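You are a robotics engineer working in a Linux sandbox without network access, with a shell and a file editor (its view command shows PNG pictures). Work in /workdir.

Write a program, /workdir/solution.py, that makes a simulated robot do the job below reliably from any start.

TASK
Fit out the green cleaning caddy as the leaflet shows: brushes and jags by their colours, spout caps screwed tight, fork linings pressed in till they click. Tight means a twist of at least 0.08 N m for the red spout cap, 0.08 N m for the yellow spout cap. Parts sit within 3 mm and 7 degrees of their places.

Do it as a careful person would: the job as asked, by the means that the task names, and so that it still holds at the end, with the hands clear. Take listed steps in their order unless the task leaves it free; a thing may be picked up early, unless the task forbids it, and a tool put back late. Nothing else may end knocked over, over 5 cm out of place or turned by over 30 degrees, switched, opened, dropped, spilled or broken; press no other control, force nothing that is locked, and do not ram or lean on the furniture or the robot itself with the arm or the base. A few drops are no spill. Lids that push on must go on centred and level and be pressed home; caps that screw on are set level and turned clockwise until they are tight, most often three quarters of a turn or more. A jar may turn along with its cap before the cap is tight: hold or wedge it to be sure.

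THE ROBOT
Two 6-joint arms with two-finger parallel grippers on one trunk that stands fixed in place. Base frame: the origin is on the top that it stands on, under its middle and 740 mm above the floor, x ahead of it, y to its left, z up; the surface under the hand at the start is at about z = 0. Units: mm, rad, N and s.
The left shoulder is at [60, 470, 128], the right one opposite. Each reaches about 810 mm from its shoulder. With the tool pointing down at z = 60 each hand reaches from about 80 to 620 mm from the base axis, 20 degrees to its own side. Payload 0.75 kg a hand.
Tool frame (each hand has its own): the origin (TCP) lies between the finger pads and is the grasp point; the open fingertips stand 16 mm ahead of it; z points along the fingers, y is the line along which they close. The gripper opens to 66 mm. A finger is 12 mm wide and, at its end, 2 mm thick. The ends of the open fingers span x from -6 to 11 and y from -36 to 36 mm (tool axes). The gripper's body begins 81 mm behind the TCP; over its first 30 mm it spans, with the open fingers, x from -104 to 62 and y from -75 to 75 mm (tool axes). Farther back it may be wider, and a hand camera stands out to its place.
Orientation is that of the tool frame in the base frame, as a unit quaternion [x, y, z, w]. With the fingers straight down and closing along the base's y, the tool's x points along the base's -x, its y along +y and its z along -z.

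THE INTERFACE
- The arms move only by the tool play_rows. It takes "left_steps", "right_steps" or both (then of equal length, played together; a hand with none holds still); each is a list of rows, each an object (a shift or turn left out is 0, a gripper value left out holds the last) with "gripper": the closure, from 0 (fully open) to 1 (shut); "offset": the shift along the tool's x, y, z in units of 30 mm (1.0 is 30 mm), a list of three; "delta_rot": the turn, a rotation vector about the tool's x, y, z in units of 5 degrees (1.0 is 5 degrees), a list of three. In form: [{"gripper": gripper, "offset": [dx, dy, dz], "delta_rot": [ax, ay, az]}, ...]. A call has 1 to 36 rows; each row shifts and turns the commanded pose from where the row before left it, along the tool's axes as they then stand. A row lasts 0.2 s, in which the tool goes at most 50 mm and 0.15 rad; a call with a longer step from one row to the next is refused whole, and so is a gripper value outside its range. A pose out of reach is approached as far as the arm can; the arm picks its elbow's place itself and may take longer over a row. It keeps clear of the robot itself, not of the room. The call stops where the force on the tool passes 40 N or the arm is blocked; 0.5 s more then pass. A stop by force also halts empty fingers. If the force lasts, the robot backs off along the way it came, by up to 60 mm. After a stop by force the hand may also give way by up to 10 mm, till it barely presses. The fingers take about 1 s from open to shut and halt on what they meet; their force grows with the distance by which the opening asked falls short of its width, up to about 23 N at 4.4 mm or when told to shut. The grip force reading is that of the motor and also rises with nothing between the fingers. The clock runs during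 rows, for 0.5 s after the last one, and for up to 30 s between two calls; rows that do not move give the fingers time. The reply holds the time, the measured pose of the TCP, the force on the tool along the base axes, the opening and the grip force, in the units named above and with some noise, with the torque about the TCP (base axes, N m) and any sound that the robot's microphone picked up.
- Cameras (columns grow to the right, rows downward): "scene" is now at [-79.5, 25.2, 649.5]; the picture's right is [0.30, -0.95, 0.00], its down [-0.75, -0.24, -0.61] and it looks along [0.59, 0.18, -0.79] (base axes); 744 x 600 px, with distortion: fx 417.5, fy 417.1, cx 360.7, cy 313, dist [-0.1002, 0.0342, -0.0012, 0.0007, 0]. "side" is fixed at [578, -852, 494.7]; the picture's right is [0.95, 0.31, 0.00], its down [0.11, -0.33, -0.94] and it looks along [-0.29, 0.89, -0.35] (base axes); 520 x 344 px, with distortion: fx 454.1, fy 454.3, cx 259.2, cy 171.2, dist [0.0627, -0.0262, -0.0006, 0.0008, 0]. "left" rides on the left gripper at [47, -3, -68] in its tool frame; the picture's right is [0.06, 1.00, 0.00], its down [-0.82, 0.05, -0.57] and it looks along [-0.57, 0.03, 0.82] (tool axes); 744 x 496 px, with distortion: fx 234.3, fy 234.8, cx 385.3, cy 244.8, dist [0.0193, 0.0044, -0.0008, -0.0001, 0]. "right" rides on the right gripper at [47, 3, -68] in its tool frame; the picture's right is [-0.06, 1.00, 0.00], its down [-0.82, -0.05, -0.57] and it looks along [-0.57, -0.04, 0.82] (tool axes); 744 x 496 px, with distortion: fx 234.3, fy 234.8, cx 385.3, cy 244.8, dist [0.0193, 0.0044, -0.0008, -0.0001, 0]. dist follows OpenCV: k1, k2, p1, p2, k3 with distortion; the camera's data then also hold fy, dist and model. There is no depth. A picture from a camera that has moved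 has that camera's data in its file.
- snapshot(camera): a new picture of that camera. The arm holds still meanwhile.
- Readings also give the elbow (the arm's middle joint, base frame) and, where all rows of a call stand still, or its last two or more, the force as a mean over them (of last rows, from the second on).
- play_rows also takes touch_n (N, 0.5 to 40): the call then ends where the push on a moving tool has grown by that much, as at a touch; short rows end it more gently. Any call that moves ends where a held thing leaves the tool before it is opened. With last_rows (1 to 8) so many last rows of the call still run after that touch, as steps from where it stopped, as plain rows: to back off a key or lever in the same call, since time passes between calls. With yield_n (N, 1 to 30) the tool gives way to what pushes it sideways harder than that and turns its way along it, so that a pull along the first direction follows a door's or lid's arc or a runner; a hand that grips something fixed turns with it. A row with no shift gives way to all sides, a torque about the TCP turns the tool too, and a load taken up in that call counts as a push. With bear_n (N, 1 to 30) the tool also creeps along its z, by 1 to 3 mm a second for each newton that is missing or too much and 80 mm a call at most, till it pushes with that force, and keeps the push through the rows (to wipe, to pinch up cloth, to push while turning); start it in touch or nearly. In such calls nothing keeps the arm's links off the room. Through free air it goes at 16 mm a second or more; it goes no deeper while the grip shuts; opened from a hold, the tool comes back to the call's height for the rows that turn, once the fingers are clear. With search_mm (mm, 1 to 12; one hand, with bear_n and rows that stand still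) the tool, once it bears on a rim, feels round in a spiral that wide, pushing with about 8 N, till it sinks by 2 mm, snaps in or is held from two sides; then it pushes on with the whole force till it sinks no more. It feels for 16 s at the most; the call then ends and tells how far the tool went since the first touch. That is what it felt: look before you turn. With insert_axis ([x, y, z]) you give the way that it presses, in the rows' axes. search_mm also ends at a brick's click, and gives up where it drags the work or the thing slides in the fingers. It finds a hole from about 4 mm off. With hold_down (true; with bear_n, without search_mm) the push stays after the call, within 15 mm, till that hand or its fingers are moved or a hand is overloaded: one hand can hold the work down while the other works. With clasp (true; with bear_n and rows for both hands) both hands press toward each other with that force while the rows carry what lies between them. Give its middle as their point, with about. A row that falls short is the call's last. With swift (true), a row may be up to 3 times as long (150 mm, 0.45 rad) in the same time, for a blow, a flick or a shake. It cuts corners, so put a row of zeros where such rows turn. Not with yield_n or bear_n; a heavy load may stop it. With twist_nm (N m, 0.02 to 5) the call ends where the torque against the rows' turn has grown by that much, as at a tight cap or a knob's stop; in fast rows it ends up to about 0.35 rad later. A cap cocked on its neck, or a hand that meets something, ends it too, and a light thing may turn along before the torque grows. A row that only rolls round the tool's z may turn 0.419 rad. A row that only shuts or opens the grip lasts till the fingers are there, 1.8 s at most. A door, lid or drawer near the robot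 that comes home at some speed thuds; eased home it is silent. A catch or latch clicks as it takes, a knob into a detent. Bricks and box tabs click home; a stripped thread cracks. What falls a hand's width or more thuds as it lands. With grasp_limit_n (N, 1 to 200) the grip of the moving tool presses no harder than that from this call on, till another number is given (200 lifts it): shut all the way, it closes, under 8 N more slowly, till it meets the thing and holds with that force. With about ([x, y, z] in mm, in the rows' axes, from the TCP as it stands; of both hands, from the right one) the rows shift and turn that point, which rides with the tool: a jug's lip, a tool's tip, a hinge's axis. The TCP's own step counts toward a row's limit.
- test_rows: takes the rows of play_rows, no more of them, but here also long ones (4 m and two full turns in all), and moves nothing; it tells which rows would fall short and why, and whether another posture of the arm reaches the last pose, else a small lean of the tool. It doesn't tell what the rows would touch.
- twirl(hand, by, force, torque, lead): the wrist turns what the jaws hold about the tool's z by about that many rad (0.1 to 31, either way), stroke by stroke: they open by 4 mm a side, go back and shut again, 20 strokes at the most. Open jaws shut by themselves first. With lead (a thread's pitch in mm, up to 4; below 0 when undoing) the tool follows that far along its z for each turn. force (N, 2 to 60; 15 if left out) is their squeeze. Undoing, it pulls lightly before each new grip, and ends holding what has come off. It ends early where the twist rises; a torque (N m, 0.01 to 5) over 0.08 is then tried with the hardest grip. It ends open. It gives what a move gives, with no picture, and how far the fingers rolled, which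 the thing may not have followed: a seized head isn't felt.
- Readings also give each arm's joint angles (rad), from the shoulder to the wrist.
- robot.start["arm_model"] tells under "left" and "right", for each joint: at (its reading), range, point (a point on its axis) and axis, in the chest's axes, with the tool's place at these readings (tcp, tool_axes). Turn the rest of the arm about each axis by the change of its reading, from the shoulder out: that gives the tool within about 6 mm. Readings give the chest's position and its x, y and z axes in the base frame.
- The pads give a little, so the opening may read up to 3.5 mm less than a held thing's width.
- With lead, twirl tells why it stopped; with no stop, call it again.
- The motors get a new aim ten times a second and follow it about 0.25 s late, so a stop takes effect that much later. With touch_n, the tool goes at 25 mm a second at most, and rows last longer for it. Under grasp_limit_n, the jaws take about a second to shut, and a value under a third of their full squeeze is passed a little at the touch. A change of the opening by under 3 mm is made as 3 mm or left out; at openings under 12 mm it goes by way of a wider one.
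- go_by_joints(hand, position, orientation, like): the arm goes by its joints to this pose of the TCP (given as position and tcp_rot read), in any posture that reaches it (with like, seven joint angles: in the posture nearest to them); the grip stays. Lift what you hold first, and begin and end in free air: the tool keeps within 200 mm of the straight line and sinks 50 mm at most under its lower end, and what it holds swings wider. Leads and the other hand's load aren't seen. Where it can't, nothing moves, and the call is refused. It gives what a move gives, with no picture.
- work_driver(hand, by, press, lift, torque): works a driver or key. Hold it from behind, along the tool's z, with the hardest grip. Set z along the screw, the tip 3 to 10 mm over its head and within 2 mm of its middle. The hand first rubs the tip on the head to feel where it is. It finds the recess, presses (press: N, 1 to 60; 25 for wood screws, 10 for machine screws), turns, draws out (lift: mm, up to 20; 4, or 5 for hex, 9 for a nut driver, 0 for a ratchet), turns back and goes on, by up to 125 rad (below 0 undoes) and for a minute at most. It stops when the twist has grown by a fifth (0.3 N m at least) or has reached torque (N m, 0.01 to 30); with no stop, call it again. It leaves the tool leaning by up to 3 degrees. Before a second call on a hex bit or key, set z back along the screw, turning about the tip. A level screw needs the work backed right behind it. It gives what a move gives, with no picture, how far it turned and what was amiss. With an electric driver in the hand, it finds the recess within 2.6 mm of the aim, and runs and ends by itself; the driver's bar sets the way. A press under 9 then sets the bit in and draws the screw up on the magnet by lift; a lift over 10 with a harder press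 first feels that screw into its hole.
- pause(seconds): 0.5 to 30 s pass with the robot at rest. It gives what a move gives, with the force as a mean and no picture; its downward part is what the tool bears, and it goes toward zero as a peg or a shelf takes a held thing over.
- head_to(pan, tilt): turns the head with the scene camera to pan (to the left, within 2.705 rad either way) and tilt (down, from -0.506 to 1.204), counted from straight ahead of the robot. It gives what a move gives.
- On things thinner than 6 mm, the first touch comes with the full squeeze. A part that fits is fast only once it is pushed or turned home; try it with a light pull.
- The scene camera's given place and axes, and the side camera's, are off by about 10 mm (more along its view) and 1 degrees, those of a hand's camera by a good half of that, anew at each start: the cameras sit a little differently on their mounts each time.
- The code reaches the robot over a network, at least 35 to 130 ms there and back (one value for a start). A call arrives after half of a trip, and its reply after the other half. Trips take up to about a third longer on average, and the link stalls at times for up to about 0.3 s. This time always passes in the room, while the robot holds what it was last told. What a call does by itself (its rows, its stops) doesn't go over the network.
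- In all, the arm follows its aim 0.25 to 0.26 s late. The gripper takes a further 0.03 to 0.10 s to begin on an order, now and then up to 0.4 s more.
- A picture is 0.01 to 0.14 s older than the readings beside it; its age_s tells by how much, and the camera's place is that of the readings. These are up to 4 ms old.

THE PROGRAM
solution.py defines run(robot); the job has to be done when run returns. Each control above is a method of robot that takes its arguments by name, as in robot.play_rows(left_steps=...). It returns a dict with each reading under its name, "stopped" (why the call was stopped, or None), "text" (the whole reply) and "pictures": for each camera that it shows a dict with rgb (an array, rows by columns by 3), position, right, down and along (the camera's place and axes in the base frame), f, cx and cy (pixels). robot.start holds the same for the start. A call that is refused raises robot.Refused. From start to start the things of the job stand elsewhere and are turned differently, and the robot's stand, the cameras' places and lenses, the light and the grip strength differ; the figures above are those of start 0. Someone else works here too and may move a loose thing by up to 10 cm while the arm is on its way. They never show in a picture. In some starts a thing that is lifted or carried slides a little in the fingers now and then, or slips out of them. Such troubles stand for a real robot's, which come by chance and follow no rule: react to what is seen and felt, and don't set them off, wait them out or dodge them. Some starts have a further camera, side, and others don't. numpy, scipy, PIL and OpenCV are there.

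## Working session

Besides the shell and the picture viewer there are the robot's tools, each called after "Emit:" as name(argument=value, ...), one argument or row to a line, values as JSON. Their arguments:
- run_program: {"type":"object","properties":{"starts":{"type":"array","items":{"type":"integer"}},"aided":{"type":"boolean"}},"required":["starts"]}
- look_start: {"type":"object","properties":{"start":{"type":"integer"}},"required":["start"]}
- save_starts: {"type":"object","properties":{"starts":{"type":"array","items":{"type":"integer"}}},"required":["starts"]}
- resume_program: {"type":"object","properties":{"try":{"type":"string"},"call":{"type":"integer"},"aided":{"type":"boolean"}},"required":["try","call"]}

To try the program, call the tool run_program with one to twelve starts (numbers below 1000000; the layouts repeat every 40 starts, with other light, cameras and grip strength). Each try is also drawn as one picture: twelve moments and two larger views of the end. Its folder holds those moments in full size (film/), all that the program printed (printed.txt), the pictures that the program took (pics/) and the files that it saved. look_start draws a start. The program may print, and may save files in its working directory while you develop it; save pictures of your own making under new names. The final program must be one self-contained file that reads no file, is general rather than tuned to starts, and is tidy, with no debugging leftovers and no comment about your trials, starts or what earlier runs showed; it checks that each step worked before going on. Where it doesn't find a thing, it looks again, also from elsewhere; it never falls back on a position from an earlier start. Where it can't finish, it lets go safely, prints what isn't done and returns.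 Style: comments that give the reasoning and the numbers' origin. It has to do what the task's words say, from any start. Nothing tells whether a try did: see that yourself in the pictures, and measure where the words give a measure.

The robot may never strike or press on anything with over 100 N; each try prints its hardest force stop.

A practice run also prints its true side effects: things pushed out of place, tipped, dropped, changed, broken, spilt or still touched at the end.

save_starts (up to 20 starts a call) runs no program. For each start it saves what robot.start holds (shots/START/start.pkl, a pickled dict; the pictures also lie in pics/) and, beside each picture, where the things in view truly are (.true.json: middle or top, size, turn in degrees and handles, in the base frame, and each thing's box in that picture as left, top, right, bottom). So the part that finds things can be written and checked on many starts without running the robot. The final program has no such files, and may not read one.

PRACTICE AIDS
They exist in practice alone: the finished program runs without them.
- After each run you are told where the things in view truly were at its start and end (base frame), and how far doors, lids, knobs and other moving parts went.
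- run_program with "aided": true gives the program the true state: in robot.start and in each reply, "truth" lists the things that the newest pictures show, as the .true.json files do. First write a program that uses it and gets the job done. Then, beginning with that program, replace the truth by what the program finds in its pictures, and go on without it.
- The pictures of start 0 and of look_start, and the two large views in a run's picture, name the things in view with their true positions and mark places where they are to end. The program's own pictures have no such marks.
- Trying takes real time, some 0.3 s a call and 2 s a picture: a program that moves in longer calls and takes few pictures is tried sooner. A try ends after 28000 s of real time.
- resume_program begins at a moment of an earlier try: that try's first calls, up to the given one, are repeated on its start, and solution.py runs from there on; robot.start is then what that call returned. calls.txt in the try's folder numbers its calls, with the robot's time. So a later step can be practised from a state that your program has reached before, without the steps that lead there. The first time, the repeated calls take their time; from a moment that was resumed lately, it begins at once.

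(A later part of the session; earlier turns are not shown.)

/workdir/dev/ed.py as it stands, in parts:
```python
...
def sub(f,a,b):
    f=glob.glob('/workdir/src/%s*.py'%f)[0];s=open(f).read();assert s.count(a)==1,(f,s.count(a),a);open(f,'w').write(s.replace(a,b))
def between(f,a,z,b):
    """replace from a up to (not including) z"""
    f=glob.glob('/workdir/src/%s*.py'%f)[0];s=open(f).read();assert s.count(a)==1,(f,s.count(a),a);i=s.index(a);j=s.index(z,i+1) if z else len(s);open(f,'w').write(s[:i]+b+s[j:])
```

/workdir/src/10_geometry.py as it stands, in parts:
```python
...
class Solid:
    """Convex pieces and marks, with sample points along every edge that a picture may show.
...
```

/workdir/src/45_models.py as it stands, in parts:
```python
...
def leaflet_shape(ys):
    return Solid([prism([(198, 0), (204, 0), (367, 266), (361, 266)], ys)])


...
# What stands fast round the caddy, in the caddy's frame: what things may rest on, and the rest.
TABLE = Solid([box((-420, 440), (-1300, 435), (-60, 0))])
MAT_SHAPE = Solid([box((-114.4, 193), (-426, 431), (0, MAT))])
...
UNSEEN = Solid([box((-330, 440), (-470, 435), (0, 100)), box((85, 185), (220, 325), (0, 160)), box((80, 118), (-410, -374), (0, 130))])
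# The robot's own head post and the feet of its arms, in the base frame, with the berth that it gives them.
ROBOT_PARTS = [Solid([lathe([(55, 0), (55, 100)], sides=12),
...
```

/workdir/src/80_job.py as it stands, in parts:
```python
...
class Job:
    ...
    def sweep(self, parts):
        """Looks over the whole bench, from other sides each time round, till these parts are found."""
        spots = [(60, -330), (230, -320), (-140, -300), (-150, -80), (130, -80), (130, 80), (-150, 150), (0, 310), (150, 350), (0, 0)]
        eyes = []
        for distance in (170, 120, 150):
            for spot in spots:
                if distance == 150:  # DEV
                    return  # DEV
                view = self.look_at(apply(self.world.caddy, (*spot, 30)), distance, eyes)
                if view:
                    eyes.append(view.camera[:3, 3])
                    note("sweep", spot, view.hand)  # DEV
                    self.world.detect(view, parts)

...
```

```bash
cd /workdir && for f in core hooks live rec ed cache viz mont tab t2 r3; do echo "### $f"; cat dev/$f.py; done; cat solution.py
```

```text
### core
"""Loads the source modules into one namespace."""
import os
os.environ.setdefault('OPENBLAS_NUM_THREADS','1')
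import glob as _g
for _f in sorted(_g.glob('/workdir/src/*.py')):
    exec(compile(open(_f).read(),_f,'exec'))
np.set_printoptions(precision=2,suppress=True,linewidth=170)
### hooks
"""Logging hooks for the DEV lines."""
import time as _time, json as _json, glob as _glob, os as _os, re as _re
ROBOT=[None]; TRUE0=[]
def note(*a):
    if ROBOT[0] is not None: ROBOT[0].note('%5.0f'%_time.process_time(),*a)
def pose_text(T): return '(%.1f,%.1f,%.1f t%.1f a%d y%.1f)'%(*T[:3,3],np.degrees(np.arccos(min(1,abs(T[2,2])))),np.degrees(np.arctan2(T[1,2],T[0,2])),np.degrees(np.arctan2(-T[0,1],T[1,1])))
_NAMES={'three colour tip block':'tip block','patch tin':'patch tin','brass rod guide':'brass guide','wooden rod handle':'rod handle','caddy fork':'fork','orange fork lining':'fork lining','square solvent bottle':'solvent bottle','square oil bottle':'oil bottle','red spout cap':'red cap','yellow spout cap':'yellow cap'}
for _c in('red','yellow','blue'): _NAMES[_c+' bore brush']=_c+' brush';_NAMES[_c+' patch jag']=_c+' jag'
def load_truth(s):
    TRUE0[:]=[t for f in _glob.glob(f'/workdir/shots/{s%40}/pics/*.true.json') for t in _json.load(open(f))['things']]
def show(part,m):
    if m.pose is None: return 'none'
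    c=apply(m.pose,part.kind.solid.centre);T=m.pose.copy();T[:3,3]=c;s=pose_text(T)+' lean'*int(bool(m.leaning))+' DOWN'*int(m.pose[2,2]<-.7)
    L=[t for t in list(getattr(ROBOT[0],'truth',None) or [])+TRUE0 if _NAMES.get(t['name'])==part.kind.name]
    if L:
        t=min(L,key=lambda t:np.linalg.norm(c-t['centre']));d=c-t['centre']
        if np.linalg.norm(d)<400: s+=' err %.1f,%.1f,%.1f t%d'%(*d,t['tilt'])
    return s
### live
from core import *
import core,rec,os,re,traceback
exec(open('/workdir/dev/hooks.py').read(),core.__dict__)
def go(robot,start):
    core.ROBOT[0]=robot;core.load_truth(start)
    try: core.run(robot)
    except Exception as e:
        robot.note('CRASH',traceback.format_exc());print('CRASH',repr(e)[:100])
def live(robot):
    go(rec.Rec(robot),int(re.search(r'start(\d+)',os.getcwd()).group(1)))
VIEWS={}
def replay(run,upto=10**9,quiet=False):
    r=rec.Replay(run,upto);r.quiet=quiet;core.ROBOT[0]=r;core.load_truth(int(re.search(r'start(\d+)',run).group(1)));job=core.Job(r)
    VIEWS.clear();look=core.Arm.look
    def spy(self):
        v=look(self);VIEWS[r.n]=v;return v
    core.Arm.look=spy
    try: job.run()
    except r.End: pass
    except core.Setback as e: print('Setback',e)
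    finally: core.Arm.look=look
    return job
### rec
"""Recording wrapper round the robot, and a replay of such a record."""
import pickle,time,os,json,glob,numpy as np,cv2
class Rec:
    def __init__(s,robot):
        s._r=robot;s.Refused=robot.Refused;s.start=robot.start;s.n=0;s.f=open('rec.pkl','wb');s.log=open('log.txt','w');s.t=robot.start.get('t',0);s.truth=robot.start.get('truth')
        s._put(('start',{},robot.start))
    def _put(s,x):
        n,a,r=x
        if isinstance(r,dict):
            r=dict(r);r['pictures']={c:{**p,'rgb':cv2.imencode('.png',np.ascontiguousarray(p['rgb']),[cv2.IMWRITE_PNG_COMPRESSION,1])[1]} for c,p in r.get('pictures',{}).items()}
        pickle.dump((n,a,r),s.f);s.f.flush()
    def note(s,*a): print('%4d %6.1f'%(s.n,s.t),*a,file=s.log,flush=True)
    def __getattr__(s,name):
        def f(**a):
            s.n+=1
            try: r=getattr(s._r,name)(**a)
            except s.Refused as e:
                s._put((name,a,str(e)));s.note('REFUSED',name,e);raise
            s._put((name,a,r));s.t=r.get('t',s.t);s.truth=r.get('truth',s.truth)
            if r.get('stopped'): s.note('STOP',name,r['stopped'])
            return r
        return f
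def records(run):
    f=open(run if '/' in run else f'/workdir/runs/{run}/rec.pkl','rb')
    while True:
        try: n,a,r=pickle.load(f)
        except EOFError: return
        yield n,a,r
def decode(r):
    if isinstance(r,dict):
        for p in r['pictures'].values(): p['rgb']=cv2.imdecode(p['rgb'],1)
    return r
class Replay:
    class Refused(Exception): pass
    class End(BaseException): pass
    def __init__(s,run,upto=10**9):
        s.g=records(run);s.start=decode(next(s.g)[2]);s.n=0;s.t=0;s.truth=s.start.get('truth');s.upto=upto;s.quiet=False
    def note(s,*a):
        if not s.quiet: print('%4d %6.1f'%(s.n,s.t),*a)
    def __getattr__(s,name):
        def f(**a):
            s.n+=1
            x=next(s.g,None)
            if x is None or s.n>s.upto: raise s.End()
            if x[0]!=name: print('diverged at',s.n,name,x[0]);raise s.End()
            if isinstance(x[2],str): raise s.Refused(x[2])
            r=decode(x[2]);s.t=r.get('t',s.t);s.truth=r.get('truth',s.truth)
            if r.get('stopped'): s.note('STOP',name,r['stopped'])
            return r
        return f
### ed
import glob
def sub(f,a,b):
    f=glob.glob('/workdir/src/%s*.py'%f)[0];s=open(f).read();assert s.count(a)==1,(f,s.count(a),a);open(f,'w').write(s.replace(a,b))
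def between(f,a,z,b):
    """replace from a up to (not including) z"""
    f=glob.glob('/workdir/src/%s*.py'%f)[0];s=open(f).read();assert s.count(a)==1,(f,s.count(a),a);i=s.index(a);j=s.index(z,i+1) if z else len(s);open(f,'w').write(s[:i]+b+s[j:])
### cache
"""views of a survey run, recalibrated with the present code"""
from viz import *
import live,rec,types,core
def truth_caddy():
    return shift(311,187+min(t['centre'][1] for t in core.TRUE0 if t['name']=='caddy fork')-425,0)
def load(run,nsight=22,fresh=False):
    D=pickle.load(open(f'/workdir/dev/cache/{run}.pkl','rb'));V=[];A={};core.load_truth(int(run.split('start')[1]))
    for h,(o,m,t) in D['arms'].items():
        a=A[h]=Arm.__new__(Arm);a.hand=h;a.mount=m;a.barred=[];a.set_errors(np.zeros(14));a.q=inverse(h,shift(330,SHOULDER[h][1],280)@DOWN)
    S=Survey(A,D['caddy']);have=D.get('x%d'%nsight) is not None and not fresh
    for k,h,q,p in D['views']:
        v=View({**p,'rgb':cv2.imdecode(p['rgb'],1)});v.arm,v.q,v.k=A[h],q,k;v.camera=A[h].camera(q);v.blockers=[(fingers(66),inv(A[h].mount))];V.append(v)
        if not have and len(V)<=nsight: S.sight(v);v.__dict__.pop('edge_distance',None)
    if not have:
        D['x%d'%nsight]=S.x;pickle.dump(D,open(f'/workdir/dev/cache/{run}.pkl','wb'));print(run,len(S.sightings),np.sqrt((S.misfits(S.x)**2).mean()))
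    S.adopt(D['x%d'%nsight])
    for v in V: v.camera=v.arm.camera(v.q)
    return S,V
RUNS=['011_start%d'%s for s in (12,38,30,17,27,16,13,3)]
### viz
from core import *
from mont import *
def draw(view,fit=None,outlines=(),f=2,crop=None,g=.6,pad=25):
    """overlay of sample points; green where an edge was found"""
    pts=[];k=0
    if fit is not None:
        for o in fit.outlines.values():
            if o.view is view: pts+=[(p,h) for p,h in zip(view.project(apply(fit.pose,o.points)),fit.hits[k:k+len(o.uv)])]
            k+=len(o.uv)
    for o in outlines: pts+=[(p,-1) for p in o.uv]
    x0,y0,x1,y1=0,0,*view.size
    if crop=='auto' and pts:
        P=np.array([p for p,h in pts]);c=(P.min(0)+P.max(0))/2;r=(P.max(0)-P.min(0)).max()/2+pad
        crop=(c[0]-r,c[1]-r,c[0]+r,c[1]+r)
    if crop is not None and crop!='auto': x0,y0,x1,y1=crop
    if f>30: f=f/(x1-x0)
    M=np.array([[f,0,-x0*f],[0,f,-y0*f]],float)
    im=cv2.warpAffine(gam(view.rgb,g),M,(int(round((x1-x0)*f)),int(round((y1-y0)*f))),flags=cv2.INTER_CUBIC)
    for p,h in pts:
        c=(0,255,255) if h<0 else (0,255,0) if h>.2 else (255,0,0)
        cv2.circle(im,tuple(np.round((p-(x0,y0))*f*16).astype(int)),14,c,-1,cv2.LINE_AA,4)
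    return im
def ortho(v,O,a,b,ra,rb,s,grid=10,g=.55,lab=2):
    """picture laid on the plane O+u*a+w*b; u runs right, w runs up"""
    u=np.arange(ra[0],ra[1],1/s);w=np.arange(rb[1],rb[0],-1/s)
    P=np.asarray(O,float)+u[None,:,None]*np.asarray(a)+w[:,None,None]*np.asarray(b);uv=v.project(P).astype(np.float32)
    im=cv2.remap(gam(v.rgb,g),uv[...,0],uv[...,1],cv2.INTER_CUBIC);o=im.copy()
    for k in range(int(np.ceil(ra[0]/grid)),int(ra[1]/grid)+1):
        x=int(round((k*grid-ra[0])*s));cv2.line(o,(x,0),(x,len(w)),(0,255,255) if k else (255,0,0))
        if k%lab==0: cv2.putText(im,'%g'%(k*grid),(x-8,10),0,.35,(0,0,255));cv2.putText(o,'%g'%(k*grid),(x-8,10),0,.35,(0,0,255))
    for k in range(int(np.ceil(rb[0]/grid)),int(rb[1]/grid)+1):
        y=int(round((rb[1]-k*grid)*s));cv2.line(o,(0,y),(len(u),y),(0,255,255) if k else (255,0,0))
        if k%lab==0: cv2.putText(im,'%g'%(k*grid),(0,y+3),0,.35,(0,0,255));cv2.putText(o,'%g'%(k*grid),(0,y+3),0,.35,(0,0,255))
    return cv2.addWeighted(im,.7,o,.3,0)
### mont
import cv2,numpy as np,pickle,sys
def load(run): return pickle.load(open(f'/workdir/runs/{run}/log.pkl','rb'))
def mont(ims,n,out,labels=None):
    H=max(i.shape[0] for i in ims);W=max(i.shape[1] for i in ims)
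    o=[]
    for k,i in enumerate(ims):
        c=np.zeros((H,W,3),np.uint8);c[:i.shape[0],:i.shape[1]]=i
        if labels is not None: cv2.putText(c,str(labels[k]),(3,16),0,.55,(255,255,0),2)
        o.append(c)
    while len(o)%n: o.append(o[0]*0)
    cv2.imwrite('/workdir/pics/'+out+'.png',np.vstack([np.hstack(o[i:i+n]) for i in range(0,len(o),n)])[...,::-1])
def gam(im,g=.7): return (255*(im/255.)**g).astype(np.uint8)
### tab
import json,glob,collections
for s in range(40):
    seen={}
    for f in glob.glob(f'shots/{s}/pics/*.true.json'):
        for t in json.load(open(f))['things']: seen[(t['name'],tuple(t['centre']))]=t
    sh=[t['centre'][1] for k,t in seen.items() if k[0]=='caddy fork']; sh=min(sh)-425
    o=[]
    for n,a in(('square solvent bottle','S'),('square oil bottle','O'),('patch tin','T'),('brass rod guide','G'),('orange fork lining','L'),('wooden rod handle','H')):
        for k,t in seen.items():
            if k[0]==n: o.append('%s(%d,%d,%d y%d t%d)'%(a,*t['centre'],t['yaw'],t['tilt']) if a!='H' else 'H%d'%t['centre'][1])
    print(s,sh,' '.join(o))
### t2
"""planner on the true layouts"""
from cal5 import *
import time,sys,types
NAMES={'three colour tip block':BLOCK,'patch tin':TIN,'brass rod guide':GUIDE,'wooden rod handle':HANDLE,'caddy fork':FORK,'orange fork lining':LINING,'square solvent bottle':SOLVENT,'square oil bottle':OIL,'red spout cap':RED_CAP}
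for c in JAGS: NAMES[c+' bore brush']=BRUSHES[c];NAMES[c+' patch jag']=JAGS[c]
def caddy_of(s): return shift(311,187+min(t['centre'][1] for t in truth(s) if t['name']=='caddy fork')-425,0)
def world_of(s):
    C=caddy_of(s);W=World(types.SimpleNamespace(caddy=C),list(leaflet()))
    for t in truth(s):
        k=NAMES[t['name']];p=next(p for p in W.parts if p.kind is k and p.pose is None)
        R=rot_z(t['yaw']*DEG)@(rot_z(np.pi/2) if k in(BLOCK,FORK,LINING) else np.eye(4))
        if t['tilt']>45: R=R@(FLAT if k is LINING else ON_SIDE)
        p.pose=shift(*(t['centre']-apply(R,k.solid.centre)))@R
    for k,xy in((RED_CAP,(60,-240)),(YELLOW_CAP,(10,-290)),(LINING,(170,400))):
        for p in W.parts:
            if p.kind is k and p.pose is None: p.pose=C@k.laid(rot_z(s)@(FLAT if k is LINING else ON_SIDE),xy,12)
    return W
def desc(T): return '(%d,%d,%d t%d)'%(*T[:3,3],np.degrees(angle_between(T[:3,2],-EZ)))
if __name__=='__main__':
  for s in map(int,sys.argv[1:]):
    W=world_of(s);A={h:types.SimpleNamespace(hand=h,joints=inverse(h,shift(330,SHOULDER[h][1],280)@DOWN)) for h in HANDS};done={};t0=time.time();tr=0
    for pl in W.places:
        part=next(p for p in W.parts if p.kind is pl.kind and p.place is None);goal=(done[pl.host].pose if pl.host else W.caddy)@pl.pose;t=time.time();o=[]
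        try:
            plan=Plan(W,A,part,pl,goal)
            for n in range(5):
                pk=plan.pick()
                if pk is None:
                    h=plan.hindrance()
                    if h is None: raise Setback('no grasp')
                    p2=Plan(W,A,h);pk=p2.pick();h.pose=p2.destination(pk.arm,pk.grasp)[0];o.append('moved '+h.kind.name);continue
                tot,arm,g,tool,op,tw=pk;t1=time.time()
                r=route(W,arm,tool@shift(0,0,-STANDOFF),gripper(op));tr+=time.time()-t1
                dest,fin=plan.destination(arm,g);t1=time.time()
                arm.joints=inverse(arm.hand,shift(0,0,part.kind.sunk+18)@tool)
                body=Solid(gripper(g.pinch.width).pieces+part.kind.solid.moved(inv(g.tool)).pieces)
                r2=route(W,arm,shift(0,0,pl.depth+12 if fin else 20)@dest@g.tool,body,[part]);tr+=time.time()-t1
                o.append('%s%s>%s c%.1f z%d r%d%d'%(arm.hand[0],desc(tool),desc(dest@g.tool),tot,g.pinch.point[2],len(r),len(r2))+' tw'*int(tw))
                part.pose=dest;arm.joints=inverse(arm.hand,dest@g.tool@shift(0,0,-STANDOFF))
                if arm.hand=='right': arm.joints=inverse('right',shift(330,-470,280)@DOWN)
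                if fin: break
        except Setback as e: o.append('FAIL '+str(e));A['left'].joints=inverse('left',shift(330,470,280)@DOWN)
        part.pose=goal;part.place=pl;done[pl.name]=part
        if len(sys.argv)<3 or 'FAIL' in o[-1] or len(o)>2: print(s,pl.name,' | '.join(o),'%.1fs'%(time.time()-t))
    if len(sys.argv)<3: print(time.time()-t0,tr)
### r3
from core import *
from mont import *
RGB=dict(pale=(220,220,210),wood=(200,150,90),green=(60,120,70),black=(50,50,50),red=(210,40,40),yellow=(230,200,30),blue=(50,80,210),orange=(230,110,40),brown=(140,70,30),brass=(170,130,30),copper=(150,90,60),walnut=(100,70,45))
def render(items,target,az=200,el=45,d=900,f=1000,size=(500,420)):
    """z-buffered picture of (solid,pose[,rgb]) items"""
    z=-np.array([np.cos(el*DEG)*np.cos(az*DEG),np.cos(el*DEG)*np.sin(az*DEG),np.sin(el*DEG)]);x=unit(np.cross(z,EZ));R=np.c_[x,np.cross(z,x),z];eye=np.array(target)-z*d
    u,v=np.meshgrid(np.arange(size[0])-size[0]/2,np.arange(size[1])-size[1]/2);rays=(np.stack([u/f,v/f,u*0+1],-1)@R.T).astype(np.float32)
    Z=np.full(u.shape,1e9);im=np.full(u.shape+(3,),255,np.uint8)
    for it in items:
        S,P=it[:2]
        for pc in S.pieces:
            c=(apply(P,pc.corners)-eye)@R
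            if c[:,2].min()>10:
                uv=c[:,:2]/c[:,2:]*f+np.array(size)/2;a=np.clip(uv.min(0),0,size).astype(int);b=np.clip(uv.max(0)+1,0,size).astype(int)
            else: a,b=(0,0),size
            sl=np.s_[a[1]:b[1],a[0]:b[0]];r=rays[sl]
            if not r.size: continue
            pl=pc.planes@inv(P);den=r@pl[:,:3].T;t=-(pl[:,:3]@eye+pl[:,3])/np.where(den==0,1e-9,den)
            tin=np.where(den<0,t,-1e9);k=tin.argmax(-1);t0=tin.max(-1);t1=np.where(den>=0,t,1e9).min(-1);ok=(t0<t1)&(t0>0)&(t0<Z[sl])
            col=np.array(it[2] if len(it)>2 else RGB.get(pc.colour,(170,175,190) if S is not TABLE else (215,180,130)))
            sh=.65+.35*(pl[:,:3]@unit((-.4,-.25,.8)))
            Z[sl][ok]=t0[ok];im[sl][ok]=(sh[k[ok]][:,None]*col).astype(np.uint8)
    return im
import sys
sys.path.insert(0,'/workdir/dev')
import live
def run(robot): live.live(robot)
```

```bash
cd /workdir && cat > /tmp/e.py <<'EOF'
import sys; sys.path.insert(0,'/workdir/dev')
from ed import *
between('45','TABLE = Solid','# The robot\'s own head post','''TABLE = Solid([box((-420, 440), (-1300, 432), (-60, 0))])
MAT_SHAPE = Solid([box((-113.4, 194), (-429, 428), (0, MAT))])
RACK_SOCKETS = [(145, y, 18.3) for y in range(-140, 141, 56)]  # where the foot of a part in a holder stands
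FORK_SOCKETS, HANDLE_SOCKET = [(135, 235, 14.3), (135, 305, 14.3)], (100.5, -395.3, 15.3)
HOLDERS = [Solid([box((134, 156), (-160, 160), (0, 31.5))]), Solid([box((87, 114), (-408.5, -382), (0, 38))]),
           Solid([box((x - 44.5, x + 44.5), (y - 16, y + 16), (0, 38)) for x, y, _ in FORK_SOCKETS])]
LEAFLETS = [leaflet_shape((-215, 215)), leaflet_shape((-1100, -620))]
OTHER_KIT = Solid([box((-120, 200), (-1200, -442), (0, MAT)), box((-110, 190), (-1200, -477), (MAT, 110))])
WALLS = Solid([box((-700, 600), (453, 600), (-50, 900)), box((495, 600), (-1300, 600), (-50, 900))])
UNSEEN = Solid([box((-330, 440), (-470, 432), (0, 100)), box((85, 185), (217, 323), (0, 160)), box((81, 120), (-414, -376), (0, 130))])
''')
sub('80','view.hand)  # DEV','view.arm.hand)  # DEV')
EOF
python3 /tmp/e.py; sed -i 's/shift(311,187+/shift(310,190+/' dev/cache.py dev/t2.py; ls start0/pics; python3 dev/tab.py | head -42
```

```text
000_left.json
000_left.png
000_right.json
000_right.png
000_scene.json
000_scene.png
000_side.json
000_side.png
0 0.0 S(231,-71,55 y-107 t0) O(475,-184,52 y-140 t0) T(171,110,21 y17 t16) G(533,-136,15 y-124 t0) L(455,580,34 y-90 t0) L(370,580,34 y-90 t0) H-205
1 0.0 S(446,-69,55 y20 t0) O(600,-129,17 y-8 t90) T(209,-72,27 y-18 t0) G(326,-163,27 y-84 t0) L(488,573,25 y41 t90) L(383,561,25 y103 t90) H-205
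2 0.0 S(480,-13,55 y94 t0) O(196,-91,52 y173 t0) T(476,-163,27 y45 t0) G(206,27,27 y-168 t0) L(514,559,22 y0 t98) L(351,520,25 y138 t90) H-205
3 50.0 S(101,160,22 y-106 t90) O(566,-51,17 y64 t90) T(211,-109,27 y84 t0) G(500,-60,27 y0 t0) L(404,642,25 y112 t90) L(334,571,25 y-7 t90) H-155
4 0.0 S(468,-175,55 y-76 t0) O(527,-52,40 y-173 t0) T(208,-161,27 y114 t0) G(393,-55,27 y171 t0) L(475,573,25 y100 t90) L(364,559,25 y86 t90) H-205
5 0.0 S(442,-20,55 y-54 t0) O(261,-75,52 y44 t0) T(167,2,15 y-84 t0) G(369,-185,27 y-149 t0) L(475,592,25 y-48 t90) L(328,599,25 y111 t90) H-205
6 0.0 S(552,-127,43 y163 t0) O(319,-212,52 y-107 t0) T(197,-83,27 y-153 t0) G(413,70,27 y150 t0) L(455,580,34 y-90 t0) L(392,542,25 y-115 t90) H-205
7 0.0 S(390,-45,55 y0 t0) O(584,-133,17 y-106 t90) T(172,-130,21 y33 t16) G(255,-182,27 y-105 t0) L(456,609,25 y76 t90) L(369,537,25 y72 t90) H-205
8 50.0 S(317,-53,55 y39 t0) O(209,-30,52 y177 t0) T(166,41,15 y-29 t0) G(339,-158,27 y180 t0) L(480,652,25 y44 t90) L(370,630,34 y-90 t0) H-155
9 0.0 S(443,-14,55 y71 t0) O(403,-150,52 y162 t0) T(172,67,21 y54 t16) G(232,-42,27 y38 t0) L(455,580,34 y-90 t0) L(370,580,34 y-90 t0) H-205
10 0.0 S(481,-93,55 y-118 t0) O(594,-131,17 y-66 t90) T(263,-192,27 y59 t0) G(379,-98,27 y-50 t0) L(492,565,25 y-60 t90) L(331,601,25 y96 t90) H-205
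11 0.0 S(533,-131,43 y1 t0) O(166,-138,40 y-59 t0) T(446,-33,27 y67 t0) G(414,-146,27 y-33 t0) L(488,584,25 y-49 t90) L(364,602,25 y74 t90) H-205
12 50.0 S(595,30,25 y-9 t86) O(169,-114,40 y112 t0) T(172,14,21 y-133 t16) G(200,-67,27 y76 t0) L(489,621,25 y40 t90) L(370,630,34 y-90 t0) H-155
13 -50.0 S(583,-215,22 y151 t90) O(201,-127,52 y146 t0) T(168,175,15 y-145 t0) G(466,-262,27 y-99 t0) L(489,542,25 y-29 t90) L(429,515,25 y-18 t90) H-255
14 100.0 S(335,-73,55 y-96 t0) O(197,76,52 y-125 t0) T(174,287,21 y4 t17) G(389,3,27 y-28 t0) L(499,674,25 y-39 t90) L(406,698,25 y25 t90) H-105
15 0.0 S(378,-36,55 y-33 t0) O(198,-156,52 y119 t0) T(200,-78,27 y128 t0) G(446,-46,27 y-28 t0) L(479,562,25 y170 t90) L(370,580,34 y-90 t0) H-205
16 0.0 S(594,-204,22 y148 t90) O(248,-211,52 y-14 t0) T(183,-119,23 y-43 t24) G(539,-63,8 y113 t102) L(473,558,25 y108 t90) L(351,554,25 y61 t90) H-205
17 0.0 S(579,-226,22 y-7 t90) O(211,-109,52 y-170 t0) T(544,-69,15 y-26 t0) G(225,-182,27 y-67 t0) L(512,600,23 y0 t72) L(372,560,25 y67 t90) H-205
18 -50.0 S(536,-119,43 y-110 t0) O(489,-211,52 y-10 t0) T(180,1,22 y-157 t21) G(461,-78,27 y-71 t0) L(476,521,25 y113 t90) L(370,530,34 y-90 t0) H-255
19 0.0 S(581,-219,22 y111 t90) O(240,-164,52 y-51 t0) T(426,-65,27 y-112 t0) G(368,-22,27 y176 t0) L(445,579,25 y-117 t90) L(346,558,25 y33 t90) H-205
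20 100.0 S(409,36,55 y-5 t0) O(480,-64,52 y89 t0) T(166,143,15 y2 t0) G(498,56,27 y179 t0) L(433,660,25 y152 t90) L(370,680,34 y-90 t0) H-105
21 50.0 S(593,-68,22 y172 t90) O(417,-63,52 y35 t0) T(172,-53,21 y102 t16) G(347,-137,27 y-136 t0) L(443,651,25 y59 t90) L(360,572,25 y-49 t90) H-155
22 -50.0 S(209,-109,55 y97 t0) O(533,-125,40 y-90 t0) T(183,3,23 y-14 t24) G(302,-121,27 y119 t0) L(493,548,25 y-14 t90) L(413,548,25 y-118 t90) H-255
23 0.0 S(457,-93,55 y-102 t0) O(114,-4,17 y77 t90) T(166,-143,15 y177 t0) G(516,-155,15 y77 t0) L(455,580,34 y-90 t0) L(354,536,25 y-118 t90) H-205
24 0.0 S(474,-63,55 y147 t0) O(549,-138,40 y63 t0) T(182,-108,23 y67 t22) G(311,-207,27 y36 t0) L(502,574,25 y2 t90) L(335,510,25 y1 t90) H-205
25 100.0 S(260,-56,55 y131 t0) O(399,-48,52 y-122 t0) T(218,60,27 y103 t0) G(551,50,15 y46 t0) L(455,680,34 y-90 t0) L(370,680,34 y-90 t0) H-105
26 100.0 S(414,47,55 y-168 t0) O(540,34,40 y-158 t0) T(170,255,21 y-63 t15) G(213,25,27 y-21 t0) L(361,665,25 y-44 t90) H-105
27 0.0 S(466,-65,55 y14 t0) O(435,-1,52 y-50 t0) T(187,-126,25 y75 t30) G(491,7,27 y-81 t0) L(471,558,25 y-164 t90) L(338,524,25 y155 t90) H-205
28 100.0 S(531,-100,43 y95 t0) O(478,66,52 y173 t0) T(226,-38,27 y23 t0) G(323,-19,27 y97 t0) L(475,687,25 y65 t90) L(329,688,25 y22 t90) H-105
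29 100.0 S(285,-64,55 y6 t0) O(474,-50,52 y-146 t0) T(544,-47,15 y-88 t0) G(167,166,15 y167 t0) L(488,699,25 y84 t90) L(332,628,25 y179 t90) H-105
30 0.0 S(577,-72,22 y129 t90) O(275,-59,52 y123 t0) T(181,98,23 y-89 t22) G(314,-146,27 y37 t0) L(479,582,25 y133 t90) L(370,580,34 y-90 t0) H-205
31 0.0 S(307,-50,55 y-73 t0) O(237,-130,52 y61 t0) T(167,-6,15 y156 t0) G(453,-82,27 y-85 t0) L(475,541,25 y-119 t90) L(370,580,34 y-90 t0) H-205
32 0.0 S(232,-161,55 y-138 t0) O(467,-203,52 y93 t0) T(543,-157,15 y165 t0) G(518,-50,15 y92 t0) L(455,580,34 y-90 t0) L(370,580,34 y-90 t0) H-205
33 100.0 S(129,188,22 y-180 t90) O(463,-101,52 y-127 t0) T(221,-98,27 y-104 t0) G(548,13,15 y-21 t0) L(455,680,34 y-90 t0) L(340,662,25 y-68 t90) H-105
34 100.0 S(575,-77,22 y-156 t90) O(479,11,52 y-81 t0) T(216,40,27 y111 t0) G(215,-105,27 y167 t0) L(455,680,34 y-90 t0) L(362,643,25 y-56 t90) H-105
35 0.0 S(97,-153,22 y-35 t90) O(282,-177,52 y178 t0) T(179,53,22 y18 t20) G(538,-105,15 y24 t0) L(455,580,34 y-90 t0) L(370,580,34 y-90 t0) H-205
36 -50.0 S(503,-250,55 y111 t0) O(545,-127,40 y-112 t0) T(218,-252,27 y135 t0) G(494,-157,27 y-78 t0) L(501,531,25 y30 t90) L(408,538,25 y42 t90) H-255
37 0.0 S(496,-140,55 y-64 t0) O(538,-72,40 y-19 t0) T(176,125,22 y5 t18) G(236,-18,27 y18 t0) L(455,580,34 y-90 t0) L(370,580,34 y-90 t0) H-205
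38 100.0 S(586,77,25 y-90 t87) O(470,-61,52 y-112 t0) T(232,-42,27 y-63 t0) G(166,91,9 y82 t90) L(359,656,25 y-17 t90) H-105
39 100.0 S(128,-17,22 y179 t90) O(479,-68,52 y-87 t0) T(255,-40,27 y-108 t0) G(444,21,27 y49 t0) L(476,709,25 y81 t90) L(345,694,25 y46 t90) H-105
```

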